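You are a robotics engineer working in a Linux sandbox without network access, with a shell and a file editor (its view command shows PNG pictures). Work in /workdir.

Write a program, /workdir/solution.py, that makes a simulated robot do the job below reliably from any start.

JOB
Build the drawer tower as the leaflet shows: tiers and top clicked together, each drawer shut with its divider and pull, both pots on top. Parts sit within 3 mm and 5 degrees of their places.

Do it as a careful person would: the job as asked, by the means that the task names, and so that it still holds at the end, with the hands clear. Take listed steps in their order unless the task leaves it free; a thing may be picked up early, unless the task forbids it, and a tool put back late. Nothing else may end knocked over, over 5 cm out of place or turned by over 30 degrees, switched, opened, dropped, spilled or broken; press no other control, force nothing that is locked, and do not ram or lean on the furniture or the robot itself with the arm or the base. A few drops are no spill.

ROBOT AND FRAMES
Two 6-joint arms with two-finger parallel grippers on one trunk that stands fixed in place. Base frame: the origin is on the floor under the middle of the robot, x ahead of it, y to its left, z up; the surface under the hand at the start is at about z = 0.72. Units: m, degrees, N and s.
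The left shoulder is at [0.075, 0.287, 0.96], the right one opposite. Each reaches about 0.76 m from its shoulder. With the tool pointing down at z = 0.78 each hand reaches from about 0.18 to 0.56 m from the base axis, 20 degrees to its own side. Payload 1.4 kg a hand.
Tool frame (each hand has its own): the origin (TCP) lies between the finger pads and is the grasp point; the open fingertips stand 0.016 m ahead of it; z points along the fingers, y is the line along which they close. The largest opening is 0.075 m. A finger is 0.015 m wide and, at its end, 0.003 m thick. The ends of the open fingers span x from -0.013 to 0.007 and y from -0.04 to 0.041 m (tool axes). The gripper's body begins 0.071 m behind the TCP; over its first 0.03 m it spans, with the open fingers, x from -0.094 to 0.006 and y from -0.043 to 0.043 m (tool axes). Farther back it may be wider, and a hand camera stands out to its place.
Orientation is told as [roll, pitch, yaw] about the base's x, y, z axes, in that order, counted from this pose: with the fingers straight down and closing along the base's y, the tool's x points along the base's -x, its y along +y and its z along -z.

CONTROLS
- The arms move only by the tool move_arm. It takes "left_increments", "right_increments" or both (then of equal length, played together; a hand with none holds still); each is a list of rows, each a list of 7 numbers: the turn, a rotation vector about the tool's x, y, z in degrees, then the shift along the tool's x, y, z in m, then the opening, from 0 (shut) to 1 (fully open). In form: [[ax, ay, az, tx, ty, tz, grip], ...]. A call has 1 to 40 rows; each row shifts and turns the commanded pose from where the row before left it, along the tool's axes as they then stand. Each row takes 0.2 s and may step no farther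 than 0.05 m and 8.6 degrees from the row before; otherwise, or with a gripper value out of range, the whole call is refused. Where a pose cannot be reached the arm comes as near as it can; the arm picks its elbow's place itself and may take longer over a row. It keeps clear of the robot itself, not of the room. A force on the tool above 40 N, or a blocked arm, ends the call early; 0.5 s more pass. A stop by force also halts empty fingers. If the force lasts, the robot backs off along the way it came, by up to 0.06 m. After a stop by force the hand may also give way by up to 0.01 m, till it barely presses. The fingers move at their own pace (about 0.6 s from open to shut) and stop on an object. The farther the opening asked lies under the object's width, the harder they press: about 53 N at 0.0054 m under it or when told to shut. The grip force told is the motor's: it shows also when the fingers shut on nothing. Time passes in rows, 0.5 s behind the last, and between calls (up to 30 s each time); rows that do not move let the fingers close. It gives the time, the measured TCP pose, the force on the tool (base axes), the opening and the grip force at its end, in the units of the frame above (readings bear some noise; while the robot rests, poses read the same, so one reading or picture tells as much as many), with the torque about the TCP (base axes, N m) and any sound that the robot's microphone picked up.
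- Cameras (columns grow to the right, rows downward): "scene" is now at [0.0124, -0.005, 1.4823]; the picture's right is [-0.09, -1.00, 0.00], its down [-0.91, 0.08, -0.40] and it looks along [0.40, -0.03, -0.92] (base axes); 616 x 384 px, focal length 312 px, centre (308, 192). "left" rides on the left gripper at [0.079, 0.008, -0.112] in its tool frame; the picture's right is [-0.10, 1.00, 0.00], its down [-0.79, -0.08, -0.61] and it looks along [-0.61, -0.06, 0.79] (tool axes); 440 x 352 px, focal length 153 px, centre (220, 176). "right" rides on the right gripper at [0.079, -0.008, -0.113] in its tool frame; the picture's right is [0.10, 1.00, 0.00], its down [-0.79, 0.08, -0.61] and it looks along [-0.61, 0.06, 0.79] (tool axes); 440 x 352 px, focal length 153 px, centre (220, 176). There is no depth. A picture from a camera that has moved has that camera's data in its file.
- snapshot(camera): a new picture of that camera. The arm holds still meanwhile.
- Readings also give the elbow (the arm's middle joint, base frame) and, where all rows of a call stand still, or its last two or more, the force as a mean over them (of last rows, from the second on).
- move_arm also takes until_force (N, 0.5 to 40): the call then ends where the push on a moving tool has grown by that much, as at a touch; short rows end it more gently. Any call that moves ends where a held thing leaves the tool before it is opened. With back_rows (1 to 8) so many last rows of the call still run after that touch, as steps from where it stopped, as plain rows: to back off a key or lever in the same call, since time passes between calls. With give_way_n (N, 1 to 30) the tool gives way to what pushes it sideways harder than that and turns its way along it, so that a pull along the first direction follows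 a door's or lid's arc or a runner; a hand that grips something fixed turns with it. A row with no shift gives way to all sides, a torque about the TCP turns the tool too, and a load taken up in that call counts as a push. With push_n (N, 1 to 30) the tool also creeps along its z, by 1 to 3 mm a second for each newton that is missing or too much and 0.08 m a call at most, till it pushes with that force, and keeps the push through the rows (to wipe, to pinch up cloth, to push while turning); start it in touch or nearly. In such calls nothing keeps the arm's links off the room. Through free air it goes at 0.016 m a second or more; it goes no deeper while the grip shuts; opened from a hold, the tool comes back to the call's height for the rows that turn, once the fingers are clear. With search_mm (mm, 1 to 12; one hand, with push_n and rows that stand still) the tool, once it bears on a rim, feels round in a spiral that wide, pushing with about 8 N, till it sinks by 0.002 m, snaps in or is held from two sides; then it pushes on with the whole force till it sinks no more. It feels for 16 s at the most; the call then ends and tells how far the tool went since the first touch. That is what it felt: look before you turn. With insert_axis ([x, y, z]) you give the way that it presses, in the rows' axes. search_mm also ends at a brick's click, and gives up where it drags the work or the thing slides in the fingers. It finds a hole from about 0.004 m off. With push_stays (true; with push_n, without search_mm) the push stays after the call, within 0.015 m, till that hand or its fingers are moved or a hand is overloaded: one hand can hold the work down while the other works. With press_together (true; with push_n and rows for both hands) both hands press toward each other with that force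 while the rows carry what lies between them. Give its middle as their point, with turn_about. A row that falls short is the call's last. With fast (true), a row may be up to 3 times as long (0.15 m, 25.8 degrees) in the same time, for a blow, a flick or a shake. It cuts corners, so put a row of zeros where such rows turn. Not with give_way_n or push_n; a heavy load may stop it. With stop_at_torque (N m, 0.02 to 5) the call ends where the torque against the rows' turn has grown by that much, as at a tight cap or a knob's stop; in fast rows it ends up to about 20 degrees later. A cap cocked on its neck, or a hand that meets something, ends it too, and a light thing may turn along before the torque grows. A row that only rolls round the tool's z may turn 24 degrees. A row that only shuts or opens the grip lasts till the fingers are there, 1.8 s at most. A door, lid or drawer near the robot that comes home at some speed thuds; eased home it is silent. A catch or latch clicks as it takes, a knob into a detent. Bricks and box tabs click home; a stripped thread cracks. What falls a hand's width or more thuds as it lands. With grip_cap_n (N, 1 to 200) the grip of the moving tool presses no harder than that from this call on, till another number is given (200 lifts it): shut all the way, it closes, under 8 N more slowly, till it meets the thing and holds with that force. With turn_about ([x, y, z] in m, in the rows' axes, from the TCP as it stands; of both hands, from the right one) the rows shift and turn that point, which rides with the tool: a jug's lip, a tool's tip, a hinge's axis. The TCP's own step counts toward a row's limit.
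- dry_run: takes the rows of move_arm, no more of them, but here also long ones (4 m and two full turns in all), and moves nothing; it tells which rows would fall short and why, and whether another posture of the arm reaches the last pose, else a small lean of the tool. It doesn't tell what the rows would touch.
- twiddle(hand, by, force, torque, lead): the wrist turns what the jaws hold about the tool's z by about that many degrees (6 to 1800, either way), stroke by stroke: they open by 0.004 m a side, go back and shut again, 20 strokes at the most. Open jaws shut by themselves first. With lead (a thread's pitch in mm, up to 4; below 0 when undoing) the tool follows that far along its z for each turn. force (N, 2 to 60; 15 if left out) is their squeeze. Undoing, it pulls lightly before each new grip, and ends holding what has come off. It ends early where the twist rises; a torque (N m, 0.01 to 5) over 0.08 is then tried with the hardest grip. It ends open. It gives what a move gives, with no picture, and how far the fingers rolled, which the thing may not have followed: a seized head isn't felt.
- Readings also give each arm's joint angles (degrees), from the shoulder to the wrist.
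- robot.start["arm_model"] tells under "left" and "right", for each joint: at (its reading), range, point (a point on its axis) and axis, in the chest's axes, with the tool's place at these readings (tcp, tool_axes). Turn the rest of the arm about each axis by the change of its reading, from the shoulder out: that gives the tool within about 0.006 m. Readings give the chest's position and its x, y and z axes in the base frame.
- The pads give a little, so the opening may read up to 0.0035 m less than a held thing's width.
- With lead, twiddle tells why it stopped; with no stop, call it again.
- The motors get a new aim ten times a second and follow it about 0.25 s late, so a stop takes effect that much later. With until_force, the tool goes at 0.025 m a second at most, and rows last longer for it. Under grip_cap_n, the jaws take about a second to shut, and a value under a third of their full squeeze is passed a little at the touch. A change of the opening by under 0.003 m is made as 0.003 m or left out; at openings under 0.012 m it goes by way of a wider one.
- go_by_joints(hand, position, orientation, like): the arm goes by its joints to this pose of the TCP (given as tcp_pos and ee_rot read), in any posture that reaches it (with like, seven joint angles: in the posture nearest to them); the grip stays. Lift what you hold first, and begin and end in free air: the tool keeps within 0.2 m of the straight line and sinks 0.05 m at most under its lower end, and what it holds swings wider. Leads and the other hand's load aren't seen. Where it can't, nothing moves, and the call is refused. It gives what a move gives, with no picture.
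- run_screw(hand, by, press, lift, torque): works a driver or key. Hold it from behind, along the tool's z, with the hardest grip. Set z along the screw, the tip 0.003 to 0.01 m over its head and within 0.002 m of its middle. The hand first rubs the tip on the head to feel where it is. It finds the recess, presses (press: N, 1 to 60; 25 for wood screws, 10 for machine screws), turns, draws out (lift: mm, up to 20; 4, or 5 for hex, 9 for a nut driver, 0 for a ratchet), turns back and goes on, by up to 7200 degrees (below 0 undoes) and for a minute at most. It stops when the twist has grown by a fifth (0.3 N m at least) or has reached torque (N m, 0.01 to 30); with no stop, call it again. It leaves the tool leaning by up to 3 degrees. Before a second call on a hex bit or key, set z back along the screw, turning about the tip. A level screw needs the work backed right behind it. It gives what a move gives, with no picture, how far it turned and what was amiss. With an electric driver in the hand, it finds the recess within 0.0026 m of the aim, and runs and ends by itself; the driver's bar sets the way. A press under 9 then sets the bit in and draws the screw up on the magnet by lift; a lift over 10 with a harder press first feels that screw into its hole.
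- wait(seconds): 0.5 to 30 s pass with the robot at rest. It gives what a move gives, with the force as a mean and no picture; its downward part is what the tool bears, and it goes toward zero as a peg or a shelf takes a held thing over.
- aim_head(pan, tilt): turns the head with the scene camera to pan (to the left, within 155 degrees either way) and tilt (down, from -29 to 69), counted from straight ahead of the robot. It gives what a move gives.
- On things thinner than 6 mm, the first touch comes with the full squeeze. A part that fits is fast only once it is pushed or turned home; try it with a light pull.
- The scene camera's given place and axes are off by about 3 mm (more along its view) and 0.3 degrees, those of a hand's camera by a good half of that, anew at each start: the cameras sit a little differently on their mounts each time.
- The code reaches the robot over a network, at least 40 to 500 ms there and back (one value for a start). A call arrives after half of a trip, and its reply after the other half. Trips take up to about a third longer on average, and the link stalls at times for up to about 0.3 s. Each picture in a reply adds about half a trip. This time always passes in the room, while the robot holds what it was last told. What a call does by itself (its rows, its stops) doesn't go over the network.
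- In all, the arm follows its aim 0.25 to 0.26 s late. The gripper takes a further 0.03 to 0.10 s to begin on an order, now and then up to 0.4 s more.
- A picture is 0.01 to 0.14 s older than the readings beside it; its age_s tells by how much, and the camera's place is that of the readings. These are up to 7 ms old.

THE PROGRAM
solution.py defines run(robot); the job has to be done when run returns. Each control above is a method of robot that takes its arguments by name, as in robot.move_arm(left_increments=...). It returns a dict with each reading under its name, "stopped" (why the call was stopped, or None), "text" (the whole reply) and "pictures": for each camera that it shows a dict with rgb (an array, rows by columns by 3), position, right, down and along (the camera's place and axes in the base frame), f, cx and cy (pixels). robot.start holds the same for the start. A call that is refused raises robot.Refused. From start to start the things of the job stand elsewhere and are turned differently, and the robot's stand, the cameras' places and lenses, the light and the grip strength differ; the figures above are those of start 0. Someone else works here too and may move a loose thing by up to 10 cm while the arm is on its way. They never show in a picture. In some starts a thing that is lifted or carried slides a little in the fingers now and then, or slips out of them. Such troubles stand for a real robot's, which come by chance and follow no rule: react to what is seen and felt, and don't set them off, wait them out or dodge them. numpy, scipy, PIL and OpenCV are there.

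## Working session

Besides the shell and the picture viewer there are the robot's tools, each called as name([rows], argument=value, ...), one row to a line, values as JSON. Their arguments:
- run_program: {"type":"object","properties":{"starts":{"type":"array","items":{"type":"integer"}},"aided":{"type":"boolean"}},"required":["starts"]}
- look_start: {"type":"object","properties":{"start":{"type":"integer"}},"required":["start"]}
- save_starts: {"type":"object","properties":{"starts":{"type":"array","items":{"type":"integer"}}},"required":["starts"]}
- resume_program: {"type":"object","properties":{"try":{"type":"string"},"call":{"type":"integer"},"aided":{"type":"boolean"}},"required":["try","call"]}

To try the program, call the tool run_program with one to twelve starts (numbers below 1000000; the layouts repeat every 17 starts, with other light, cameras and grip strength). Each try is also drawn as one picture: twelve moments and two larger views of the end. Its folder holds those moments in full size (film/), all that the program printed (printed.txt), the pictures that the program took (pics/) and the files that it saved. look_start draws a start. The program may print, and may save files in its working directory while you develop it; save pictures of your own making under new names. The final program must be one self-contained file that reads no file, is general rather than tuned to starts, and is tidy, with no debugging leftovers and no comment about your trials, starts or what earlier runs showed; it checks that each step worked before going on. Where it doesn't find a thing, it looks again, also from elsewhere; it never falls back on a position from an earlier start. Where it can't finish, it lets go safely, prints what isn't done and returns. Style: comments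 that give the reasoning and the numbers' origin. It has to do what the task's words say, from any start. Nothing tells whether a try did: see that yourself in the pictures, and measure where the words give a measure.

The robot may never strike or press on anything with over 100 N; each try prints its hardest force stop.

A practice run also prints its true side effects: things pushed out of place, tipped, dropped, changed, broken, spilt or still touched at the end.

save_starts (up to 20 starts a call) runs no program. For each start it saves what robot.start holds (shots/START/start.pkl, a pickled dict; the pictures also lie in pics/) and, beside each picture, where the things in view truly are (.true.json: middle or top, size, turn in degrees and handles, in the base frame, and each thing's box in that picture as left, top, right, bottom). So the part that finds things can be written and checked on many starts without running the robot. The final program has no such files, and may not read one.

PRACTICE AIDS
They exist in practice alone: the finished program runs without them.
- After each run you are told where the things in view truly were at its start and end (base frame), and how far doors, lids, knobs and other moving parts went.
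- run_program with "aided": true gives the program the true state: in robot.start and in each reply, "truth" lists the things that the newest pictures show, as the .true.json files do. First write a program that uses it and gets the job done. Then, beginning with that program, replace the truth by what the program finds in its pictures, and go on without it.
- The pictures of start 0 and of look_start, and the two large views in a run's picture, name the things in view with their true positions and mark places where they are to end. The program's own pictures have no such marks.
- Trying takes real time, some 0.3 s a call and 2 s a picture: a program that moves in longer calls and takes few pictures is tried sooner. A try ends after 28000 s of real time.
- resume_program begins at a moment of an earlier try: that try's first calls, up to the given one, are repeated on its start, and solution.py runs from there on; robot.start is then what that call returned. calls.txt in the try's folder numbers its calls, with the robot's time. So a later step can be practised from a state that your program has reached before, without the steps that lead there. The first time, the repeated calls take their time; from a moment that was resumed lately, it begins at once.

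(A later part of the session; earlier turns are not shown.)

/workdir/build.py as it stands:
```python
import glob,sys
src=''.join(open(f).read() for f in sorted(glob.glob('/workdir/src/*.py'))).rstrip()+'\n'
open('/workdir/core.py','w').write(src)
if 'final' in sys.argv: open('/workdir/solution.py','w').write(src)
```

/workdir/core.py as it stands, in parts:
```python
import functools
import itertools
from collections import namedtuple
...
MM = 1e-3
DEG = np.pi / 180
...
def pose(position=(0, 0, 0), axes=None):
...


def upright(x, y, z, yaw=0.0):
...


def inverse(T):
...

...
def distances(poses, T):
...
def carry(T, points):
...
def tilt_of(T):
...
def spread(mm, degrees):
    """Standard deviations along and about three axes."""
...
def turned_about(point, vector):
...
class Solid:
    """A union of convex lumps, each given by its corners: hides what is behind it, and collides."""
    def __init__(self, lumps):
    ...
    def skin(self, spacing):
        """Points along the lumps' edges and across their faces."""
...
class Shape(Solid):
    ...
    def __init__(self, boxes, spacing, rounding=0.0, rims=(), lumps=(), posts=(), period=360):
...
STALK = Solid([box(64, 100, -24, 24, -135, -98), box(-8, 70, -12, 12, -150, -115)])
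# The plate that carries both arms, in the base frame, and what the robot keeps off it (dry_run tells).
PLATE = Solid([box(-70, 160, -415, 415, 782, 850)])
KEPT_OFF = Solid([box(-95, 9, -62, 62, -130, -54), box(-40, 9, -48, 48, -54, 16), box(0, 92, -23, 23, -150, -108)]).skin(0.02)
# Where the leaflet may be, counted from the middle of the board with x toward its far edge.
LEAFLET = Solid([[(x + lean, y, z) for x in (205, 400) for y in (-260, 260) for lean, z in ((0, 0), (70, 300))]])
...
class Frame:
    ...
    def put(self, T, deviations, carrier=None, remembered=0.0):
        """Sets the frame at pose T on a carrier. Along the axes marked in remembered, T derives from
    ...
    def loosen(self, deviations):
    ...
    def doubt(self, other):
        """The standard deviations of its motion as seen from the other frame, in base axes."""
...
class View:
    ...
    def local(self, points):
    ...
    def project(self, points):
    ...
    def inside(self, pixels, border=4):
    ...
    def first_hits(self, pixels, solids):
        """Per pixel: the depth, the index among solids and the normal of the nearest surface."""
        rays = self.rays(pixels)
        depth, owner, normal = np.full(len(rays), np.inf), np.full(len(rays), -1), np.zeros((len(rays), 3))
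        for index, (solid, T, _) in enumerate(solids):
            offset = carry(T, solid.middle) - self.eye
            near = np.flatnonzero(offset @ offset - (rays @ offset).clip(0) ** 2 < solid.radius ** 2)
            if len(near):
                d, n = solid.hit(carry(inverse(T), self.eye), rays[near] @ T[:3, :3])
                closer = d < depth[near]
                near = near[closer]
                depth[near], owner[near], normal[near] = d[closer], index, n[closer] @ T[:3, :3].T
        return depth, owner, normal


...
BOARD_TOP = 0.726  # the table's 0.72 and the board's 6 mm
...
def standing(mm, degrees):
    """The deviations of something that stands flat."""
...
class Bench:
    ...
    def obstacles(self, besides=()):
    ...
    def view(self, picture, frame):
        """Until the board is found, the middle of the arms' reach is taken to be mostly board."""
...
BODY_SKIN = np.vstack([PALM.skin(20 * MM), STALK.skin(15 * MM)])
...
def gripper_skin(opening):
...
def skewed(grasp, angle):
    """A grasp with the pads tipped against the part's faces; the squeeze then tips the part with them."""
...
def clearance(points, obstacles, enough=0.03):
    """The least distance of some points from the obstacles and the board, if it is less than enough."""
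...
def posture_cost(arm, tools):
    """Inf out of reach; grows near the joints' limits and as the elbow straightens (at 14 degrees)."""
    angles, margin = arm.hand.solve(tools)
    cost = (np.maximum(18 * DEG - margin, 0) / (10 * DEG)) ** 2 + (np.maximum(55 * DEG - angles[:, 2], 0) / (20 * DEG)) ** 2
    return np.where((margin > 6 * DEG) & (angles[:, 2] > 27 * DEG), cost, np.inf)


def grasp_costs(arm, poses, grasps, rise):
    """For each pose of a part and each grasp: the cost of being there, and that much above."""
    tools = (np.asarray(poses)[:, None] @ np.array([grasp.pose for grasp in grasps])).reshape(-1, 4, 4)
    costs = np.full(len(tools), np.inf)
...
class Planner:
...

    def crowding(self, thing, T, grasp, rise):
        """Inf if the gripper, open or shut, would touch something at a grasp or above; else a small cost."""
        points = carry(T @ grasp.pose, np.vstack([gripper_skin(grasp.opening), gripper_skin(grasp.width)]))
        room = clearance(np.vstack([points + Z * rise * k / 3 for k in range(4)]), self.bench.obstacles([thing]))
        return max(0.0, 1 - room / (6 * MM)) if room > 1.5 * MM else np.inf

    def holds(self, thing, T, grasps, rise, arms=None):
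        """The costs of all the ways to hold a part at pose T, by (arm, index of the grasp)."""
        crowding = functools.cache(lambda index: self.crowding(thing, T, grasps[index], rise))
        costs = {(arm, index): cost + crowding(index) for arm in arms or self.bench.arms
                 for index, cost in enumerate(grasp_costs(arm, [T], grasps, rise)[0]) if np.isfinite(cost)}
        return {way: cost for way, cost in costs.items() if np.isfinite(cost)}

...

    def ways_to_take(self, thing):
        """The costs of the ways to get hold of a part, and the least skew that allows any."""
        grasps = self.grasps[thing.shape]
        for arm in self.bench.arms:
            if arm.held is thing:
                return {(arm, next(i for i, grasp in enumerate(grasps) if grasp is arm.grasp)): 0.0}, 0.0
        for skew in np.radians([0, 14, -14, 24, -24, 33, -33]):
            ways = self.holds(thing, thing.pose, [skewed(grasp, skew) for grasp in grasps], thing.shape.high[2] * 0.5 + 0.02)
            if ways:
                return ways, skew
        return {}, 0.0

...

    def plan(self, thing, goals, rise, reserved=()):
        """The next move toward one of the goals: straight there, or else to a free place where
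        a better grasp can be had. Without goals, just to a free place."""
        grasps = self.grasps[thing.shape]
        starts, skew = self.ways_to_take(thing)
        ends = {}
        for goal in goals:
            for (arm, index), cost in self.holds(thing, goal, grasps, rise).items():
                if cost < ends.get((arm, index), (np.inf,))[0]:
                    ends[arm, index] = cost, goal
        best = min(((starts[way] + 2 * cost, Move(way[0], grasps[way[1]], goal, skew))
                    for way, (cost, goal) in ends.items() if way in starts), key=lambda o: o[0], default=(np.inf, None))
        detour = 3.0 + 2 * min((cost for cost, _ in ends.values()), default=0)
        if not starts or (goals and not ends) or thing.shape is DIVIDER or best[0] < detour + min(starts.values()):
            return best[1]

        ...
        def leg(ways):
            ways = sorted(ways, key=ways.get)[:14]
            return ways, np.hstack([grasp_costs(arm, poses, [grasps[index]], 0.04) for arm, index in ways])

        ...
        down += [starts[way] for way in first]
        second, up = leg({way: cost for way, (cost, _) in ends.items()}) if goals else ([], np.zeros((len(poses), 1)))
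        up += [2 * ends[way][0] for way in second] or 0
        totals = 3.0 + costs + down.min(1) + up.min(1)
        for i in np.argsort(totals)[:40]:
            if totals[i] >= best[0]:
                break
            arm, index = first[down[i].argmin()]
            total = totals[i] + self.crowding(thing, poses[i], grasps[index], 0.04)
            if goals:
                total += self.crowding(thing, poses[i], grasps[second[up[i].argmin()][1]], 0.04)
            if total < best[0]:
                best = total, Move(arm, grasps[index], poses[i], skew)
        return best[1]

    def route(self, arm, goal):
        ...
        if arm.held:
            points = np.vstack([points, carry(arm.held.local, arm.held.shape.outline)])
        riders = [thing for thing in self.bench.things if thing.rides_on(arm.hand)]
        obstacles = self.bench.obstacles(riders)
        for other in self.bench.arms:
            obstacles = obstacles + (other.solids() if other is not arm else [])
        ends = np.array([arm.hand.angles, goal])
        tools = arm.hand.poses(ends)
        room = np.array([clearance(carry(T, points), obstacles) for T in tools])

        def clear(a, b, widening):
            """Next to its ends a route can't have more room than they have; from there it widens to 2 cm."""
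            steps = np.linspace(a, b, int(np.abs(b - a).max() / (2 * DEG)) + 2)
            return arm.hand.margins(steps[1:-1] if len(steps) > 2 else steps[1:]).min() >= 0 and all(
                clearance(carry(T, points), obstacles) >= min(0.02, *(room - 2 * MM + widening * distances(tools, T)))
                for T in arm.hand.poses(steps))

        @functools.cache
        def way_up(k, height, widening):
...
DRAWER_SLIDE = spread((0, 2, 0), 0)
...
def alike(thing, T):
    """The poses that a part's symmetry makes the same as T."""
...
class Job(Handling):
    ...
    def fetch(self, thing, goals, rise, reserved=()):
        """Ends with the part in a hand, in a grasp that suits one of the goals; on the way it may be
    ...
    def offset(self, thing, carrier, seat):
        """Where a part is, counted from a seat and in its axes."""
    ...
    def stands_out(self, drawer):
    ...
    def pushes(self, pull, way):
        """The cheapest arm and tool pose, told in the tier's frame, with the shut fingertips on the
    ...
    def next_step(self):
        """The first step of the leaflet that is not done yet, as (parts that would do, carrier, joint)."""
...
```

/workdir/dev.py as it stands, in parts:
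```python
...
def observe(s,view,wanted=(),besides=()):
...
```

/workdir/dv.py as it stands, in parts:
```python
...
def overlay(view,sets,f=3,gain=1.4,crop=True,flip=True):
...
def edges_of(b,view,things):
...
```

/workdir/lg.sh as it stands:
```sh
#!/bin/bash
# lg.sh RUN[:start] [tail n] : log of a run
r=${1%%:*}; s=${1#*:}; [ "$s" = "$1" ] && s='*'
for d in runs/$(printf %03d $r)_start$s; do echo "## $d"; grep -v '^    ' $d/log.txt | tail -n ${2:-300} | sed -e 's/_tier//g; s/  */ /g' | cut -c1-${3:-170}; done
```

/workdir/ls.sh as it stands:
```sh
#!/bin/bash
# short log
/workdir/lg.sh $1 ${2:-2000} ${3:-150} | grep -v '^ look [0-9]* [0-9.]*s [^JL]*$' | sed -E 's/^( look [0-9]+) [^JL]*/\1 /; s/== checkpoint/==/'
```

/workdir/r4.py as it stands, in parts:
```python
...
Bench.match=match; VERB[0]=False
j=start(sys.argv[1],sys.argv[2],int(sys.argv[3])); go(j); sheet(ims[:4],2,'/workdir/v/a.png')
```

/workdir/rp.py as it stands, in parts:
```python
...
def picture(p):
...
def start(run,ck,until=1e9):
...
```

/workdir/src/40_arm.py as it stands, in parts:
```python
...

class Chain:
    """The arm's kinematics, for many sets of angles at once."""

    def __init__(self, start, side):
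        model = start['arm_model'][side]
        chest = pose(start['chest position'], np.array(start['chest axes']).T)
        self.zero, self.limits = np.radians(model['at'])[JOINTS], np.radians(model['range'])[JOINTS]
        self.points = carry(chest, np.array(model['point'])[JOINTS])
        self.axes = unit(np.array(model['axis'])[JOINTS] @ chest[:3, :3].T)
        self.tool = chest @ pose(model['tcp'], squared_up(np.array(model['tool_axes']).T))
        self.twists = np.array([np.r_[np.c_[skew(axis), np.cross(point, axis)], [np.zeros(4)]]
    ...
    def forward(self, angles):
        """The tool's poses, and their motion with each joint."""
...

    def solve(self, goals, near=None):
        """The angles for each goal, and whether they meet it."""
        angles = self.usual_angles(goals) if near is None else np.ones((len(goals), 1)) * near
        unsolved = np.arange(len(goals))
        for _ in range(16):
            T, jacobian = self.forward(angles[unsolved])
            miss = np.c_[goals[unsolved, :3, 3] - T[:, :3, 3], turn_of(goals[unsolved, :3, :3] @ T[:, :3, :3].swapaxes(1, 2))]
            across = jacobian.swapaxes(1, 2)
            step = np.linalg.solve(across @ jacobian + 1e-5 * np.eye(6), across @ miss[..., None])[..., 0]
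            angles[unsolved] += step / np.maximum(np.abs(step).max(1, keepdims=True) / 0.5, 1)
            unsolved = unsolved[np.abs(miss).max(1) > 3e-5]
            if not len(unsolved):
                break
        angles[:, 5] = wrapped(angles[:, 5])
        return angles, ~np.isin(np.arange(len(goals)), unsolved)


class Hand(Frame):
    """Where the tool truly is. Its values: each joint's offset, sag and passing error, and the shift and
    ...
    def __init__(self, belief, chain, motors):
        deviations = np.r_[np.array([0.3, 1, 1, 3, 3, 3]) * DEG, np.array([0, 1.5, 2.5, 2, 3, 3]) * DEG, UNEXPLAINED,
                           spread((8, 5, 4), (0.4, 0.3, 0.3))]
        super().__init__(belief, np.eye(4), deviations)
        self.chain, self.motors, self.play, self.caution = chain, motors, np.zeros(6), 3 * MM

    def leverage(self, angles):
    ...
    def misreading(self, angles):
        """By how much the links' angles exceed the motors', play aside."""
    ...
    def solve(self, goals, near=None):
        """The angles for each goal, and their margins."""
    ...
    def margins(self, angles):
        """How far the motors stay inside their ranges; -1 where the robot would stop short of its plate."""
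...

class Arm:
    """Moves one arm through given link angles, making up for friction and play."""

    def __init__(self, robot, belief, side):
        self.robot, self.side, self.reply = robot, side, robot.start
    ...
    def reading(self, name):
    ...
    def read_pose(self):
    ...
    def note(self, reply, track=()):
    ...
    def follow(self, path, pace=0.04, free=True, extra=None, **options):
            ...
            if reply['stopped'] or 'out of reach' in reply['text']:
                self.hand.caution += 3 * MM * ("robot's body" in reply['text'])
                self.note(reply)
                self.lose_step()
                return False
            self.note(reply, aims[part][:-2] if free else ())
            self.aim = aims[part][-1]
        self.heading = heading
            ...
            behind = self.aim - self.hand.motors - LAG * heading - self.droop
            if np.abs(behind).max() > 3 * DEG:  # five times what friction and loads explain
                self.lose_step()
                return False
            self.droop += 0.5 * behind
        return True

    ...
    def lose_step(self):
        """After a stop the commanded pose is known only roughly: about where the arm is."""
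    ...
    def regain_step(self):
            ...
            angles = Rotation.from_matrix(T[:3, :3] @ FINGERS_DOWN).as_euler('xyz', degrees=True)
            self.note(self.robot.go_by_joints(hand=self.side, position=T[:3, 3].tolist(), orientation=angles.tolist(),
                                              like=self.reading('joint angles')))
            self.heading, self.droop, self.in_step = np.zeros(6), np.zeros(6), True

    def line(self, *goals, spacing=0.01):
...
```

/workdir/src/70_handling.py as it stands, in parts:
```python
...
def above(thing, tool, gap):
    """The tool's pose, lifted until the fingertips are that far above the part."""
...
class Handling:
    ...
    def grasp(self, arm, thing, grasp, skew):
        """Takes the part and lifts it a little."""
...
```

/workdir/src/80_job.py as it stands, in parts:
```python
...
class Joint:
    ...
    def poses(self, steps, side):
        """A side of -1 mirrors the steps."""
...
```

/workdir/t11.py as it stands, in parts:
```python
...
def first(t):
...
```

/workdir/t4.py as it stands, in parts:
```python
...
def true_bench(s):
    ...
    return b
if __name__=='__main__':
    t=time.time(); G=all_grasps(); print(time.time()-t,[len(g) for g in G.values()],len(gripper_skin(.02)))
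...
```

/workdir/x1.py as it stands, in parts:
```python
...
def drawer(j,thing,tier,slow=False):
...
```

```bash
cd /workdir && cp -r src /tmp/src_before && python3 - <<'EOF'
import re
def sub(path, old, new, count=1):
    s=open(path).read()
    assert s.count(old)>=1, (path, old)
    assert count!=1 or s.count(old)==1, (path, old, s.count(old))
    open(path,'w').write(s.replace(old,new))
open('ed.py','w').write('''def sub(path, old, new, count=1):
    path=[p for p in __import__('glob').glob('/workdir/src/%s*'%path)][0] if path[0].isdigit() else path
    s=open(path).read()
    assert s.count(old)>=1, (path, old)
    assert count!=1 or s.count(old)==1, (path, old, s.count(old))
    open(path,'w').write(s.replace(old,new))
''')
from ed import sub
# ---- trunk model
sub('20', '''# The plate that carries both arms, in the base frame, and what the robot keeps off it (dry_run tells).
PLATE = Solid([box(-70, 160, -415, 415, 782, 850)])
KEPT_OFF = Solid([box(-95, 9, -62, 62, -130, -54), box(-40, 9, -48, 48, -54, 16), box(0, 92, -23, 23, -150, -108)]).skin(0.02)
''','''# The plate that carries both arms, in the base frame.
PLATE = Solid([box(-70, 160, -415, 415, 782, 850)])
''')
sub('40','''

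class Chain:''','''# The gripper as the robot sees it when it keeps clear of itself; this and trunk_gaps are fitted to dry_run.
KEPT_OFF = Solid([box(-89, 7, -65, 65, -130, -41), box(-45, 8, -48, 48, -41, 16), box(0, 93, -19, 19, -139, -109)]).skin(0.02)


def trunk_gaps(tools):
    """How far each tool pose is from where the robot stops short of its plate or of an arm's foot."""
    x, y, z = (KEPT_OFF @ tools[:, :3, :3].swapaxes(1, 2) + tools[:, None, :3, 3]).T
    plate = np.max([x - 0.16, np.abs(y) - 0.435, 0.782 - z, z - 0.863], 0)
    foot = np.maximum(np.hypot(x - 0.06, np.abs(y) - 0.3) - 0.062, 0.8 - z)
    return np.minimum(plate, foot).min(0)


class Chain:''')
sub('40','''        self.chain, self.motors, self.play, self.caution = chain, motors, np.zeros(6), 3 * MM
''','''        self.chain, self.motors, self.play = chain, motors, np.zeros(6)
        self.barred = []  # tool poses at which the robot stopped short of itself
''')
s=open('src/40_arm.py').read()
a=s.index('    def solve(self, goals, near=None):\n        """The angles for each goal, and their margins."""'); b=s.index('class Arm:')
s=s[:a]+'''    def solve(self, goals, near=None):
        """The angles for each goal, and how far the motors then stay inside their ranges (-1 out of reach)."""
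        angles, met = self.chain.solve(inverse(self.foot) @ np.asarray(goals), near)
        motors, limits = angles - self.misreading(angles), self.chain.limits
        return angles, np.where(met, np.minimum(motors - limits[:, 0], limits[:, 1] - motors).min(1), -1)

    def trunk_room(self, angles):
        """The gaps to the trunk, up to 5 cm; less near poses where it has proved to be closer."""
        tools, room = self.chain.forward(angles - self.misreading(angles))[0], np.full(len(angles), 0.05)
        near = tools[:, 0, 3] < 0.36
        room[near] = np.minimum(trunk_gaps(tools[near]), 0.05)
        for T in self.barred:
            apart = distances(tools, T) + 0.08 * np.linalg.norm(tools[:, :3, :3] - T[:3, :3], axis=(1, 2))
            room -= np.clip(trunk_gaps(T[None]) + 4 * MM, 4 * MM, 0.06) * np.clip(2 - apart / 0.04, 0, 1)
        return room


'''+s[b:]
open('src/40_arm.py','w').write(s)
sub('40','''                self.hand.caution += 3 * MM * ("robot's body" in reply['text'])
                self.note(reply)
''','''                self.note(reply)
                if "robot's body" in reply['text']:
                    self.hand.barred.append(self.read_pose())
''')
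sub('40','''            if np.abs(behind).max() > 3 * DEG:  # five times what friction and loads explain
                self.lose_step()
                return False
            self.droop += 0.5 * behind
''','''            if (np.abs(self.chain.forward(self.aim)[1] @ behind) > spread(25, 5)).any():  # far more than friction explains
                self.lose_step()
                return False
            self.droop += 0.5 * np.clip(behind, -DEG, DEG)
''')
sub('40','''            self.note(self.robot.go_by_joints(hand=self.side, position=T[:3, 3].tolist(), orientation=angles.tolist(),
                                              like=self.reading('joint angles')))
            self.heading, self.droop, self.in_step = np.zeros(6), np.zeros(6), True
''','''            with contextlib.suppress(self.robot.Refused):  # as at a joint's limit; it is tried again before the next way
                self.note(self.robot.go_by_joints(hand=self.side, position=T[:3, 3].tolist(), orientation=angles.tolist(),
                                                  like=self.reading('joint angles')))
                self.in_step = True
            self.heading, self.droop = np.zeros(6), np.zeros(6)
''')
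sub('10','import functools\n','import contextlib\nimport functools\n')
# ---- planner
sub('60','''    """Inf out of reach; grows near the joints' limits and as the elbow straightens (at 14 degrees)."""
    angles, margin = arm.hand.solve(tools)
    cost = (np.maximum(18 * DEG - margin, 0) / (10 * DEG)) ** 2 + (np.maximum(55 * DEG - angles[:, 2], 0) / (20 * DEG)) ** 2
    return np.where((margin > 6 * DEG) & (angles[:, 2] > 27 * DEG), cost, np.inf)


def grasp_costs(arm, poses, grasps, rise):
    """For each pose of a part and each grasp: the cost of being there, and that much above."""
''','''    """Inf out of reach; grows near the joints' limits, near the trunk, and as the elbow straightens (at 14 degrees)."""
    angles, margin = arm.hand.solve(tools)
    room, elbow = arm.hand.trunk_room(angles), angles[:, 2]
    cost = (np.maximum([1.8 - margin / (10 * DEG), 1.5 - room / 0.012, 2.75 - elbow / (20 * DEG)], 0) ** 2).sum(0)
    return np.where((margin > 5 * DEG) & (room > 1 * MM) & (elbow > 27 * DEG), cost, np.inf)


def rising(height):
    """The stages of a way straight up. A stage is a motion, in base axes, away from where a part stands."""
    return [pose(Z * height * share) for share in (0, 1 / 3, 2 / 3, 1)]


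def grasp_costs(arm, poses, grasps, stages):
    """For each pose of a part and each grasp: the cost of the worst stage."""
''')
sub('60','''    if len(near):
        costs[near] = np.maximum(posture_cost(arm, tools[near]), posture_cost(arm, pose(rise * Z) @ tools[near]))
''','''    costs[near] = 0
    for stage in stages:
        if len(near):
            costs[near] = np.maximum(costs[near], posture_cost(arm, stage @ tools[near]))
            near = near[np.isfinite(costs[near])]
''')
sub('60','''    def crowding(self, thing, T, grasp, rise):
        """Inf if the gripper, open or shut, would touch something at a grasp or above; else a small cost."""
        points = carry(T @ grasp.pose, np.vstack([gripper_skin(grasp.opening), gripper_skin(grasp.width)]))
        room = clearance(np.vstack([points + Z * rise * k / 3 for k in range(4)]), self.bench.obstacles([thing]))
        return max(0.0, 1 - room / (6 * MM)) if room > 1.5 * MM else np.inf

    def holds(self, thing, T, grasps, rise, arms=None):
        """The costs of all the ways to hold a part at pose T, by (arm, index of the grasp)."""
        crowding = functools.cache(lambda index: self.crowding(thing, T, grasps[index], rise))
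        costs = {(arm, index): cost + crowding(index) for arm in arms or self.bench.arms
                 for index, cost in enumerate(grasp_costs(arm, [T], grasps, rise)[0]) if np.isfinite(cost)}
''','''    def crowding(self, thing, T, grasp, stages):
        """Inf if the gripper, open or shut, would touch something at any stage; else a small cost."""
        points = carry(T @ grasp.pose, np.vstack([gripper_skin(grasp.opening), gripper_skin(grasp.width)]))
        room = clearance(np.vstack([carry(stage, points) for stage in stages]), self.bench.obstacles([thing]))
        return max(0.0, 1 - room / (6 * MM)) if room > 1.5 * MM else np.inf

    def holds(self, thing, T, grasps, stages):
        """The costs of all the ways to hold a part at pose T, by (arm, index of the grasp)."""
        crowding = functools.cache(lambda index: self.crowding(thing, T, grasps[index], stages))
        costs = {(arm, index): cost + crowding(index) for arm in self.bench.arms
                 for index, cost in enumerate(grasp_costs(arm, [T], grasps, stages)[0]) if np.isfinite(cost)}
''')
sub('60','''    def ways_to_take(self, thing):
        """The costs of the ways to get hold of a part, and the least skew that allows any."""
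        grasps = self.grasps[thing.shape]
        for arm in self.bench.arms:
            if arm.held is thing:
                return {(arm, next(i for i, grasp in enumerate(grasps) if grasp is arm.grasp)): 0.0}, 0.0
        for skew in np.radians([0, 14, -14, 24, -24, 33, -33]):
            ways = self.holds(thing, thing.pose, [skewed(grasp, skew) for grasp in grasps], thing.shape.high[2] * 0.5 + 0.02)
''','''    def grasps_of(self, thing):
        """If the part is held, the grasp as it now is comes first."""
        held = [arm.grasp._replace(pose=inverse(thing.local)) for arm in self.bench.arms if arm.held is thing]
        return held + self.grasps[thing.shape]

    def ways_to_take(self, thing):
        """The costs of the ways to get hold of a part, and the least skew that allows any."""
        for arm in self.bench.arms:
            if arm.held is thing:
                return {(arm, 0): 0.0}, 0.0
        for skew in np.radians([0, 14, -14, 24, -24, 33, -33]):
            grasps = [skewed(grasp, skew) for grasp in self.grasps[thing.shape]]
            ways = self.holds(thing, thing.pose, grasps, rising(thing.shape.high[2] * 0.5 + 0.02))
''')
sub('60','def plan(self, thing, goals, rise, reserved=()):','def plan(self, thing, goals, stages, reserved=()):')
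sub('60','''        grasps = self.grasps[thing.shape]
        starts, skew''','''        grasps, lift = self.grasps_of(thing), rising(0.04)
        starts, skew''')
sub('60','self.holds(thing, goal, grasps, rise).items()','self.holds(thing, goal, grasps, stages).items()')
sub('60','grasp_costs(arm, poses, [grasps[index]], 0.04)','grasp_costs(arm, poses, [grasps[index]], lift[::3])')
sub('60','self.crowding(thing, poses[i], grasps[index], 0.04)','self.crowding(thing, poses[i], grasps[index], lift)')
sub('60','[up[i].argmin()][1]], 0.04)','[up[i].argmin()][1]], lift)')
sub('60','''        room = np.array([clearance(carry(T, points), obstacles) for T in tools])
''','''        room = np.array([clearance(carry(T, points), obstacles) for T in tools])
        trunk_room = arm.hand.trunk_room(ends)
''')
sub('60','''            return arm.hand.margins(steps[1:-1] if len(steps) > 2 else steps[1:]).min() >= 0 and all(
                clearance(carry(T, points), obstacles) >= min(0.02, *(room - 2 * MM + widening * distances(tools, T)))
                for T in arm.hand.poses(steps))
''','''            for T, gap in zip(arm.hand.poses(steps), arm.hand.trunk_room(steps)):
                gained = widening * distances(tools, T) - 2 * MM
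                if gap < min(0.012, *(trunk_room + gained)) or clearance(carry(T, points), obstacles) < min(0.02, *(room + gained)):
                    return False
            return True
''')
EOF
grep -n "rise\|0.04" src/70_handling.py src/80_job.py
```

```text
src/70_handling.py:215:            lines = (arm.line(lifted(arm.hand.pose, height)) for height in (0.06, 0.04, 0.025, 0.012))
src/80_job.py:15:        self.entry, self.rest, self.rise = entry, rest, (entry[0][2] + 10) * MM
src/80_job.py:78:    def fetch(self, thing, goals, rise, reserved=()):
src/80_job.py:82:            move = self.take(thing, lambda: self.planner.plan(thing, goals, rise, [(SITE, self.site, None), *reserved]))
src/80_job.py:95:        move = self.fetch(thing, [], 0.04, reserved)
src/80_job.py:102:        move = self.fetch(base, [self.site], 0.04)
src/80_job.py:142:        move = self.fetch(thing, alike(thing, seat), joint.rise)
src/80_job.py:146:        tool = lifted(seat, joint.rise + 0.01) @ inverse(thing.local)
src/80_job.py:153:            self.slide(arm, lifted(carrier.pose @ joint.seat, joint.rise) @ inverse(thing.local))
src/80_job.py:212:        stages = np.array(ends), before @ ends, before @ ends @ pose(-0.04 * Z)
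src/80_job.py:229:        self.travel_to(arm, tool(-way) @ pose(-0.04 * Z), 0.0)
src/80_job.py:244:            self.slide(arm, tool(-way), tool(-way) @ pose(-0.04 * Z))
src/80_job.py:275:                move = self.planner.plan(arm.held, [], 0.04, [(SITE, self.site, None)])
```

```bash
cd /workdir && python3 - <<'EOF'
from ed import sub
sub('60','''        """Inf if the gripper, open or shut, would touch something at any stage; else a small cost."""
        points = carry(T @ grasp.pose, np.vstack([gripper_skin(grasp.opening), gripper_skin(grasp.width)]))
        room = clearance(np.vstack([carry(stage, points) for stage in stages]), self.bench.obstacles([thing]))
''','''        """Inf if the gripper would touch something at any stage; else a small cost. It may be open
        at all stages but those that tilt the part."""
        points = [carry(stage @ T @ grasp.pose, gripper_skin(opening)) for stage in stages
                  for opening in (grasp.width, grasp.opening) if opening == grasp.width or tilt_of(stage) < DEG]
        room = clearance(np.vstack(points), self.bench.obstacles([thing]))
''')
sub('80','''    def __init__(self, seat, pivot, entry, rest, play):
        self.seat, self.pivot, self.play = pose(np.array(seat) * MM), np.array(pivot) * MM, play
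        self.entry, self.rest, self.rise = entry, rest, (entry[0][2] + 10) * MM
''','''    def __init__(self, seat, pivot, entry, rest, play, nod=0):
        self.seat, self.pivot, self.play = pose(np.array(seat) * MM), np.array(pivot) * MM, play
        self.entry, self.rest, self.rise = entry, rest, (entry[0][2] + 10) * MM
        self.at_rest = self.seat @ turned_about(self.pivot * Y, nod * DEG * X)
''')
sub('80','''                for x, y, z, pitch, roll in steps]
''','''                for x, y, z, pitch, roll in steps]

    def stages(self, carrier):
        """What a grasp has to allow: the way down from above, and the lowest pose with the full tilt."""
        tilted = [carrier.pose @ self.poses(self.entry, side)[1] @ inverse(carrier.pose @ self.seat) for side in (1, -1)]
        return rising(self.rise) + tilted
''')
sub('80','spread((0.3, 0.4, 0.2), (2, 0.5, 1)))','spread((0.3, 0.4, 0.2), (1.5, 0.5, 1)), nod=3)')
sub('80','def fetch(self, thing, goals, rise, reserved=()):','def fetch(self, thing, goals, stages=rising(0.04), reserved=()):')
sub('80','self.planner.plan(thing, goals, rise,','self.planner.plan(thing, goals, stages,')
sub('80','self.fetch(thing, [], 0.04, reserved)','self.fetch(thing, [], reserved=reserved)')
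sub('80','self.fetch(base, [self.site], 0.04)','self.fetch(base, [self.site])')
sub('80','self.fetch(thing, alike(thing, seat), joint.rise)','self.fetch(thing, alike(thing, seat), joint.stages(carrier))')
sub('80','thing.put(carrier.pose @ joint.seat, joint.play, carrier)','thing.put(carrier.pose @ joint.at_rest, joint.play, carrier)')
sub('80','self.planner.holds(thing, thing.pose, pokes, 0.05)','self.planner.holds(thing, thing.pose, pokes, rising(0.05))')
sub('80','self.planner.plan(arm.held, [], 0.04,','self.planner.plan(arm.held, [], rising(0.04),')
EOF
python3 build.py; cat > t13.py <<'EOF'
# options for each insertion at a site, old vs new stages
from t4 import *
import core
def tower(s,x,y):
    b=true_bench(s); j=Job.__new__(Job); j.bench=b; j.planner=Planner(b); j.site=upright(x,y,BOARD_TOP,-45*DEG)
    for t in b.things: t.found=False
    b.tiers[0].put(j.site,standing(1,1)); b.tiers[0].found=b.tiers[0].built=True
    return j
if __name__=='__main__':
  for x,y in ((.34,-.02),(.30,-.1),(.40,.04)):
    j=tower(0,x,y); b=j.bench; print('site',x,y)
    while (step:=j.next_step()):
        things,c,joint=step; t=next(t for t in things if not t.built); seat=c.pose@joint.seat; G=j.planner.grasps[t.shape]; row=[]
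        for st in (rising(joint.rise),joint.stages(c)):
            H={}
            for g in alike(t,seat):
                for k,v in j.planner.holds(t,g,G,st).items(): H[k]=min(v,H.get(k,9e9))
            for a in b.arms:
                v=[c_ for (arm,i),c_ in H.items() if arm is a]; row.append('%s %3d %.1f'%(a.side[0],len(v),min(v,default=np.nan)))
        print('%-12s'%t.name,' | '.join(row))
        t.put(seat,joint.play,c); t.found=t.built=True
EOF
time python3 t13.py
```

```text
site 0.34 -0.02
drawer       l  20 0.0 | r  50 0.0 | l  18 0.0 | r  50 0.0
pull         l   6 0.0 | r  12 0.4 | l   0 nan | r   6 0.5
divider      l  24 0.0 | r  28 0.0 | l  24 0.0 | r  26 0.0
pink tier    l 140 0.0 | r  82 0.0 | l 140 0.0 | r  82 0.0
drawer       l  22 0.0 | r  52 0.0 | l  20 0.1 | r  52 0.0
pull         l  10 0.0 | r  14 0.4 | l   2 0.6 | r  10 0.4
divider      l  24 0.0 | r  28 0.0 | l  22 0.1 | r  26 0.0
teal tier    l 134 0.0 | r  80 0.0 | l 134 0.0 | r  80 0.0
drawer       l  22 0.1 | r  54 0.0 | l  18 0.1 | r  52 0.0
pull         l  12 0.0 | r  18 0.4 | l   4 0.8 | r  12 0.4
divider      l  24 0.1 | r  28 0.0 | l  18 0.1 | r  26 0.0
top tray     l  16 0.0 | r  22 0.0 | l  16 0.0 | r  22 0.0
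clip pot     l  56 0.5 | r  56 0.3 | l  24 0.5 | r  48 0.5
pen cup      l 208 0.1 | r 208 0.1 | l 144 0.1 | r 208 0.1
site 0.3 -0.1
drawer       l   6 0.4 | r  24 0.0 | l   2 0.9 | r  20 0.0
pull         l   0 nan | r   4 0.5 | l   0 nan | r   2 2.6
divider      l  22 0.0 | r  26 0.0 | l  16 0.1 | r  26 0.0
pink tier    l  84 0.0 | r  74 0.0 | l  84 0.0 | r  74 0.0
drawer       l  12 0.1 | r  34 0.0 | l  10 0.1 | r  34 0.0
pull         l   2 0.5 | r   8 0.4 | l   0 nan | r   4 0.4
divider      l  20 0.1 | r  26 0.0 | l  16 0.1 | r  26 0.0
teal tier    l  86 0.0 | r  86 0.0 | l  86 0.0 | r  86 0.0
drawer       l  18 0.1 | r  48 0.0 | l  16 0.1 | r  46 0.0
pull         l   6 0.5 | r  16 0.4 | l   2 0.8 | r  10 0.4
divider      l  18 0.1 | r  28 0.0 | l  18 0.1 | r  28 0.0
top tray     l   8 0.0 | r  22 0.0 | l   8 0.0 | r  22 0.0
clip pot     l  48 0.6 | r  56 0.3 | l  16 0.8 | r  48 0.3
pen cup      l 224 0.1 | r 224 0.0 | l 160 0.4 | r 224 0.0
site 0.4 0.04
drawer       l  24 0.0 | r  56 0.0 | l  22 0.0 | r  52 0.0
pull         l  18 0.0 | r  18 0.4 | l  10 0.2 | r  14 0.4
divider      l  24 0.0 | r  28 0.0 | l  24 0.0 | r  24 0.0
pink tier    l 142 0.0 | r  40 0.1 | l 142 0.0 | r  40 0.1
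drawer       l  24 0.0 | r  56 0.0 | l  22 0.1 | r  52 0.0
pull         l  18 0.0 | r  18 0.4 | l   8 0.5 | r  14 0.4
divider      l  24 0.0 | r  22 0.4 | l  22 0.1 | r  22 0.4
teal tier    l 136 0.0 | r  36 0.1 | l 136 0.0 | r  36 0.1
drawer       l  22 0.1 | r  52 0.0 | l  18 0.1 | r  40 0.2
pull         l  18 0.0 | r  18 0.4 | l   6 0.5 | r  14 0.4
divider      l  24 0.1 | r   0 nan | l  18 0.1 | r   0 nan
top tray     l  12 0.0 | r   6 0.1 | l  12 0.0 | r   6 0.1
clip pot     l  56 0.5 | r  48 0.5 | l  24 0.6 | r  24 0.8
pen cup      l 224 0.1 | r 112 0.4 | l 192 0.1 | r 112 0.4
real	0m54.551s
user	0m54.438s
sys	0m0.231s
```

```bash
cd /workdir && cat > t14.py <<'EOF'
from t13 import *
j=tower(0,.34,-.02); b=j.bench
for k in range(2):
    things,c,joint=j.next_step(); t=things[0]; seat=c.pose@joint.seat; G=j.planner.grasps[t.shape]
    if k:
        H=j.planner.holds(t,seat,G,rising(joint.rise)); st=joint.stages(c)
        for (arm,i),v in H.items():
            g=G[i]; print(arm.side,(g.pose[:3,3]/MM).round(),g.pose[:3,0].round(1),g.width,g.opening,'%.1f'%v,[('%.1f'%posture_cost(arm,(s@seat@g.pose)[None])[0],'%.1f'%(clearance(carry(s@seat@g.pose,gripper_skin(g.width)),b.obstacles([t]))/MM)) for s in st[-2:]])
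    t.put(seat,joint.play,c); t.found=t.built=True
EOF
python3 t14.py; grep -h "grasp pull" runs/038*/log.txt | awk '{$NF=""; $(NF-1)=""; print}' | sort | uniq -c | sort -rn; grep -h "insert" runs/038*/log.txt | awk '{print $2,$4}' | sort | uniq -c
```

```text
left [ 0.  0. 20.] [-1.  0.  0.] 0.024 0.038 0.4 [('inf', '3.3'), ('0.0', '4.3')]
left [ 0.  0. 20.] [-1.  0.  0.] 0.024 0.034 0.7 [('inf', '3.3'), ('0.0', '4.3')]
left [-4.  0. 21.] [-1.   0.  -0.3] 0.024 0.038 0.5 [('0.0', '6.5'), ('inf', '-7.7')]
left [-4.  0. 21.] [-1.   0.  -0.3] 0.024 0.034 0.8 [('0.0', '6.5'), ('inf', '-7.7')]
left [ 0. -8. 20.] [0. 1. 0.] 0.016 0.03 0.0 [('inf', '10.2'), ('inf', '1.2')]
left [ 0. -8. 20.] [0. 1. 0.] 0.016 0.026000000000000002 0.3 [('inf', '10.2'), ('inf', '1.2')]
right [ 0.  0. 20.] [1. 0. 0.] 0.024 0.038 0.4 [('0.0', '4.3'), ('inf', '3.1')]
right [ 0.  0. 20.] [-1.  0.  0.] 0.024 0.038 0.4 [('0.0', '3.3'), ('0.0', '4.3')]
right [ 0.  0. 20.] [1. 0. 0.] 0.024 0.034 0.7 [('0.0', '4.3'), ('inf', '3.1')]
right [ 0.  0. 20.] [-1.  0.  0.] 0.024 0.034 0.7 [('0.0', '3.3'), ('0.0', '4.3')]
right [ 4.  0. 21.] [ 1.   0.  -0.3] 0.024 0.038 0.5 [('0.0', '4.6'), ('0.5', '6.5')]
right [-4.  0. 21.] [-1.   0.  -0.3] 0.024 0.038 0.5 [('0.0', '6.5'), ('inf', '-7.7')]
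right [ 4.  0. 21.] [ 1.   0.  -0.3] 0.024 0.034 0.8 [('0.0', '4.6'), ('0.5', '6.5')]
right [-4.  0. 21.] [-1.   0.  -0.3] 0.024 0.034 0.8 [('0.0', '6.5'), ('inf', '-7.7')]
right [ 8.  0. 21.] [ 0.9  0.  -0.5] 0.024 0.038 0.8 [('1.6', '5.3'), ('0.0', '6.1')]
right [ 8.  0. 21.] [ 0.9  0.  -0.5] 0.024 0.034 1.0 [('1.6', '5.3'), ('0.0', '6.1')]
right [11.  0. 20.] [ 0.7  0.  -0.7] 0.024 0.038 2.2 [('inf', '6.1'), ('0.1', '5.8')]
right [11.  0. 20.] [ 0.7  0.  -0.7] 0.024 0.034 2.4 [('inf', '6.1'), ('0.1', '5.8')]
     20 grasp pull right [ 0. 0. 20.] x [-1. 0. 0.] w  
     13 grasp pull right [ 0. 0. 20.] x [1. 0. 0.] w  
      1 grasp pull right [-4. 0. 21.] x [-1. 0. -0.3] w  
      1 grasp pull left [-8. 0. 21.] x [-0.9 0. -0.5] w  
      1 clip_pot FAILED
      7 clip_pot OK
      2 divider FAILED
     35 divider OK
      1 drawer FAILED
     35 drawer OK
      1 n=157 straight
      1 n=318 straight
      1 n=345 straight
      1 n=375 straight
      7 pen_cup OK
     12 pink_tier OK
      3 pull FAILED
     35 pull OK
      1 teal_tier FAILED
     12 teal_tier OK
      2 top_tray FAILED
     11 top_tray OK
```

```bash
cd /workdir && python3 - <<'EOF'
from ed import sub
sub('80','''    def stages(self, carrier):
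        """What a grasp has to allow: the way down from above, and the lowest pose with the full tilt."""
        tilted = [carrier.pose @ self.poses(self.entry, side)[1] @ inverse(carrier.pose @ self.seat) for side in (1, -1)]
        return rising(self.rise) + tilted
''','''    def stages(self, carrier, side):
        """What a grasp has to allow: the way down from above, and the lowest pose with the full tilt."""
        return [*rising(self.rise), carrier.pose @ self.poses(self.entry, side)[1] @ inverse(carrier.pose @ self.seat)]
''')
sub('60','''    def plan(self, thing, goals, stages, reserved=()):
        """The next move toward one of the goals: straight there, or else to a free place where
        a better grasp can be had. Without goals, just to a free place."""
        grasps, lift = self.grasps_of(thing), rising(0.04)
''','''    def plan(self, thing, goals, reserved=()):
        """The next move toward one of the goals, each a pose with its stages: straight there, or else to
        a free place where a better grasp can be had. Without goals, just to a free place."""
        grasps = self.grasps_of(thing)
''')
sub('60','        for goal in goals:\n            for (arm, index), cost in self.holds','        for goal, stages in goals:\n            for (arm, index), cost in self.holds')
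sub('60','lift[::3]','PLAIN_LIFT[::3]')
sub('60','grasps[index], lift)','grasps[index], PLAIN_LIFT)')
sub('60',']], lift)',']], PLAIN_LIFT)')
sub('60','''

def grasp_costs(''','''

PLAIN_LIFT = rising(0.04)


def grasp_costs(''')
sub('80','def fetch(self, thing, goals, stages=rising(0.04), reserved=()):','def fetch(self, thing, goals, reserved=()):')
sub('80','self.planner.plan(thing, goals, stages,','self.planner.plan(thing, goals,')
sub('80','any(move.goal is goal for goal in goals)','any(move.goal is goal for goal, _ in goals)')
sub('80','self.fetch(thing, [], reserved=reserved)','self.fetch(thing, [], reserved)')
sub('80','self.fetch(base, [self.site])','self.fetch(base, [(self.site, PLAIN_LIFT)])')
sub('80','self.planner.plan(arm.held, [], rising(0.04),','self.planner.plan(arm.held, [],')
sub('80','self.fetch(thing, alike(thing, seat), joint.stages(carrier))','self.fetch(thing, [(T, joint.stages(carrier, side)) for T in alike(thing, seat) for side in (1, -1)])')
EOF
grep -h -B1 -A1 "FAILED" runs/03[58]*/log.txt | grep insert
```

```text
 insert pull 1 FAILED [ 3.8  1.8 17.7  0.6  0.1 -0.1] true [ 1.7  1.2 19.2 -1. ] tilt 1
 insert pull 1 FAILED [ 0.6  0.5 18.2  0.3 -0.  -0.7] true [ 0.3 -0.2 18.2 -1. ] tilt 0
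SETBACK n=84 a straight move fell short ['build_in', 'insert', 'slide']
 insert drawer 1 FAILED [ 1.8 -3.2 38.7 -1.2 -0.6  0. ] true [ 2.8 -2.7 36.8  0. ] tilt 0
 insert pull 1 FAILED [ 0.8 -1.5 19.   0.2  0.9  0.1] true [ 1.7 -1.6 19.2  0. ] tilt 2
 insert teal_tier 1 FAILED [ 3.7  0.3  6.8  0.1 -0.8 -0.2] true [3.6 2.1 7.  0. ] tilt 1
 insert pull 1 FAILED [ 4.3  1.2 16.8  0.7  0.1 -0.3] true [ 5.4  1.3 19.2  0. ] tilt 1
 insert pull -1 FAILED [-1.3  0.  16.1  0.6 -0.1  0.2] true [-1.   0.5 18.2  0. ] tilt 1
 insert divider 1 FAILED [-1.4 -3.9 29.9 -0.3  0.4  0.2] true [-3.5 -4.2 30.5 -1. ] tilt 1
 insert divider 1 FAILED [ 2.5  1.3 28.2  0.3 -0.1 -0.3] true [ 3.5  1.4 30.5  0. ] tilt 0
 insert top_tray 1 FAILED [ 0.2  3.3  5.5  0.8 -0.2 -0. ] true [0.  2.8 7.5 0. ] tilt 1
 insert clip_pot 1 FAILED [ 1.3 -0.9  4.9 -0.7 -0.7 -0. ] true [ 1.2 -0.3  5.5  0. ] tilt 1
 insert top_tray 1 FAILED [ 1.3  2.4  4.8  0.6 -0.3 -0.3] true [ 1.4 -1.4  6.5 -2. ] tilt 1
```

```bash
cd /workdir && grep -h " built " runs/038*/log.txt | sed -E 's/ +/ /g' | awk '{print $2, $0}' | sort | cut -d' ' -f3- | sed -E 's/\[[^]]*\] true/true/' | awk '{k=$1; n[k]++; if(n[k]<=14) s[k]=s[k] " |" substr($0,length($1)+7)} END{for(k in s) print k, s[k]}' | sed 's/ tilt / t/g'
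```

```text
built  |pot true [-0.2 -0.3 0.5 0. ] t0 |pot true [0.5 0.4 0.5 0. ] t0 |pot true [0.5 0.4 0.5 0. ] t0 |pot true [-0.2 -0.3 0.5 0. ] t0 |pot true [0. 0.1 0.5 0. ] t0 |pot true [-0.9 0.4 0.5 0. ] t0 |pot true [0.3 0.1 0.5 0. ] t0 |er true [ 0.5 0. -0.5 0. ] t0 |er true [ 0.2 0.7 -0.5 0. ] t0 |er true [-0.7 0. 0.5 0. ] t0 |er true [-0.7 0. 0.5 0. ] t0 |er true [-0.7 0. 0.5 0. ] t0 |er true [-0.5 0. 0.5 0. ] t0 |er true [ 0. 0.7 -0.5 0. ] t0
```

```bash
cd /workdir && python3 - <<'EOF'
from ed import sub
sub('30','''SHAPE_NOISE = spread(0.15, 0.1)''','''EDGE_SLACK = 0.45 * MM  # how far a true edge may lie from the drawn one; it counts from close by
SHAPE_NOISE = spread(0.15, 0.1)''')
sub('30','''        keep &= view.inside(pixels) & (local[:, 2] > 0.02) & (stretch * reach / view.f > 0.3)
''','''        keep &= view.inside(pixels) & (local[:, 2] > 0.02) & (stretch * reach / view.f > 0.3)
        self.slack = np.hypot(1, EDGE_SLACK * view.f / np.maximum(local[:, 2], 0.02))  # the unit of misses, in px
''')
sub('30',"('points', 'tangents', 'normals', 'outline', 'border', 'alone')","('points', 'tangents', 'normals', 'outline', 'slack', 'border', 'alone')")
sub('30','''        line = pixels[:, None] + offsets[:, None] * self.normals[:, None]
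''','''        across = self.normals * self.slack[:, None]
        line = pixels[:, None] + offsets[:, None] * across[:, None]
''')
sub('30','self.found = pixels + offset[:, None] * self.normals','self.found = pixels + offset[:, None] * across')
sub('30','''        """The points' misses in px, and their change''','''        """The points' misses, and their change''')
sub('30','''        local = view.local(world)
        pull = np.c_[self.normals, -(self.normals * local[:, :2]).sum(1) / local[:, 2]] * view.f / local[:, 2:]
        pull = pull @ view.frame.pose[:3, :3].T
        return ((view.project(world) - self.found) * self.normals).sum(1), np.c_''','''        local, normals = view.local(world), self.normals / self.slack[:, None]
        pull = np.c_[normals, -(normals * local[:, :2]).sum(1) / local[:, 2]] * view.f / local[:, 2:]
        pull = pull @ view.frame.pose[:3, :3].T
        return ((view.project(world) - self.found) * normals).sum(1), np.c_''')
sub('30','"""Finds each point\'s edge within reach pixels, as','"""Finds each point\'s edge within reach, as')
EOF
python3 build.py; ./ls.sh 38:221 14 200; ./ls.sh 38:227 12 200
```

```text
## runs/038_start221
 shut 0.747
 look 417 LOST:drawer LOST:pull
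 look 421 LOST:pull
 look 425 LOST:pull LOST:pull
 look 429 LOST:top_tray LOST:pull LOST:pull
SETBACK n=429 a drawer would not shut ['shut']
== b429 call 429 t=880 real 1229
 shut 0.747
 look 432 LOST:pull
 look 436 LOST:pull
 look 440 LOST:pull
 look 445 LOST:top_tray LOST:pull LOST:pull
SETBACK n=445 a drawer would not shut ['shut']
== b445 call 445 t=908 real 1264
## runs/038_start227
 put_down clip_pot [ 0.294 -0.215]
SETBACK n=303 out of reach ['put_down', 'travel_to']
== b303 call 303 t=593 real 884
 put_down clip_pot [ 0.294 -0.215]
SETBACK n=304 out of reach ['put_down', 'travel_to']
== b304 call 304 t=593 real 885
 put_down clip_pot [ 0.294 -0.215]
SETBACK n=305 out of reach ['put_down', 'travel_to']
== b305 call 305 t=593 real 887
```

```bash
cd /workdir && grep SETBACK runs/038_start227/log.txt; cat > lk.py <<'EOF'
# lk.py RUN:start ck n [tower|all] : redo the look of call n from a checkpoint
from rp import *
def view_at(j,run,n):
    r=j.bench.robot.r; cam=r.calls[n][2]['camera']; pic=picture(r.pics[n]); b=j.bench
    return b.view(pic,b.head if cam=='scene' else next(a for a in b.arms if a.side==cam).camera)
if __name__=='__main__':
    j=start(sys.argv[1],sys.argv[2]); b=j.bench; v=view_at(j,sys.argv[1],int(sys.argv[3]))
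    for p in b.pulls:
        if p.built and 'nod' in sys.argv: p.put(p.carrier.pose@PULL_JOINT.at_rest,PULL_JOINT.play,p.carrier)
    things=[a.held for a in b.arms if a.held]+b.tower()+([*b.drawers,*b.pulls] if 'all' in sys.argv else [])
    for d in b.drawers:
        if 'all' in sys.argv: d.loosen(DRAWER_SLIDE)
    sets=b.observe(v,things)
    cv2.imwrite('/workdir/v/a.png',overlay(v,list(sets.values())+edges_of(b,v,[w for w in things if w not in sets]),2,crop=False))
EOF
python3 lk.py 38:221 b429 429 all nod; python3 lk.py 38:221 b445 445 all nod
```

```text
SETBACK n=301 the tower is not in its place ['build_in']
SETBACK n=303 out of reach ['put_down', 'travel_to']
SETBACK n=304 out of reach ['put_down', 'travel_to']
SETBACK n=305 out of reach ['put_down', 'travel_to']
  look 429 0.6s top_tray:76/0.80/0.74 teal_tier:54/0.96/0.86 pink_tier:53/0.92/0.63 purple_tier:31/0.94/0.86 drawer:40/0.90/0.90 drawer:38/0.97/0.97 drawer:43/1.00/1.00 pull:65/0.83/0.80 pull:57/0.77/0.76 LOST:pull
  look 445 0.7s top_tray:77/0.82/0.85 teal_tier:54/0.96/0.85 pink_tier:54/0.96/0.64 purple_tier:53/0.87/0.71 drawer:28/1.00/1.00 drawer:35/0.94/0.94 drawer:43/1.00/1.00 pull:63/0.87/0.84 pull:57/0.81/0.80 LOST:pull
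```

View /workdir/v/a.png

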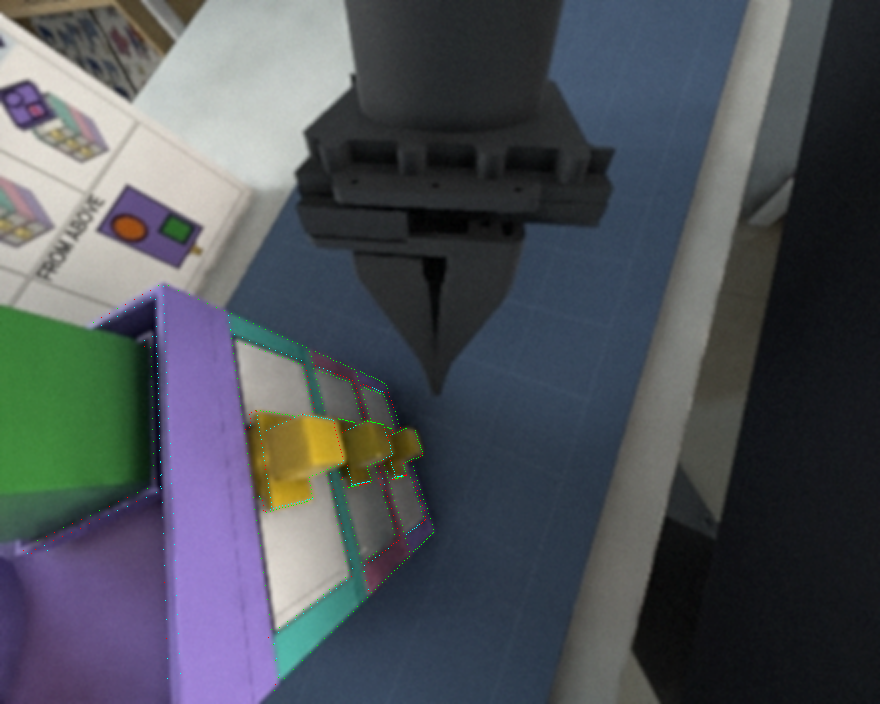

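```bash
cd /workdir && python3 - <<'EOF'
from ed import sub
sub('80','''        before, ends = pose(-way * knob[:3, 1]), []
''','''        before, ends, crowding = pose(-way * knob[:3, 1]), [], []
''')
sub('80','''                ends.append(tool)
''','''                ends.append(tool)
                crowding.append(2 - clearance(carry(tool, BODY_SKIN), self.bench.obstacles(), 0.04) / 0.02)
''')
sub('80','options = [(cost + (arm in self.parked), i, arm)','options = [(cost + crowding[i] + (arm in self.parked), i, arm)')
sub('80','''            drawer.home = pull in seen and self.stands_out(drawer) < 0.8 * MM
''','''            measured = (pull in seen or drawer in seen) and np.linalg.norm(drawer.doubt(drawer.carrier)[:3]) < 0.8 * MM
            drawer.home = measured and self.stands_out(drawer) < 0.8 * MM
''')
EOF
python3 build.py; cat > t15.py <<'EOF'
from lk import *
j=start('38:221','b429'); b=j.bench; v=view_at(j,'38:221',429)
for d in b.drawers: d.loosen(DRAWER_SLIDE)
b.observe(v,b.tower()+b.drawers+b.pulls)
print([(d.doubt(d.carrier)[:3]/MM,j.stands_out(d)/MM) for d in b.drawers])
for p in b.pulls:
    arm,T=j.pushes(p,.015); T=p.carrier.carrier.pose@T; print(arm.side,T[:3,3],T[:3,2],T[:3,0],clearance(carry(T,BODY_SKIN),b.obstacles(),.1),posture_cost(arm,T[None]))
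EOF
python3 t15.py; python3 lk.py 38:227 b301 301
```

```text
  look 429 0.7s top_tray:76/0.80/0.74 teal_tier:54/0.98/0.88 pink_tier:53/0.92/0.63 purple_tier:31/0.94/0.86 drawer:40/0.88/0.88 drawer:42/0.98/0.98 drawer:42/1.00/1.00 pull:62/0.77/0.77 pull:54/0.72/0.67 LOST:pull
[(array([0.492, 0.481, 0.088]), np.float64(0.6869291825596369)), (array([0.256, 0.249, 0.085]), np.float64(-0.4687794214326413)), (array([0.229, 0.222, 0.083]), np.float64(-0.0205612171295666))]
  look 301 0.9s clip_pot:71/0.83/0.89 LOST:top_tray LOST:teal_tier LOST:pink_tier LOST:purple_tierTraceback (most recent call last):
  File "/workdir/t15.py", line 7, in <module>
    arm,T=j.pushes(p,.015); T=p.carrier.carrier.pose@T; print(arm.side,T[:3,3],T[:3,2],T[:3,0],clearance(carry(T,BODY_SKIN),b.obstacles(),.1),posture_cost(arm,T[None]))
          ~~~~~~~~^^^^^^^^
  File "/workdir/core.py", line 1860, in pushes
    for i, cost in enumerate(np.max([posture_cost(arm, tools) for tools in stages], 0))]
                                     ~~~~~~~~~~~~^^^^^^^^^^^^
  File "/workdir/core.py", line 1204, in posture_cost
    room, elbow = arm.hand.trunk_room(angles), angles[:, 2]
                  ~~~~~~~~~~~~~~~~~~~^^^^^^^^
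  File "/workdir/core.py", line 767, in trunk_room
    for T in self.barred:
             ^^^^^^^^^^^
AttributeError: 'Hand' object has no attribute 'barred'
```

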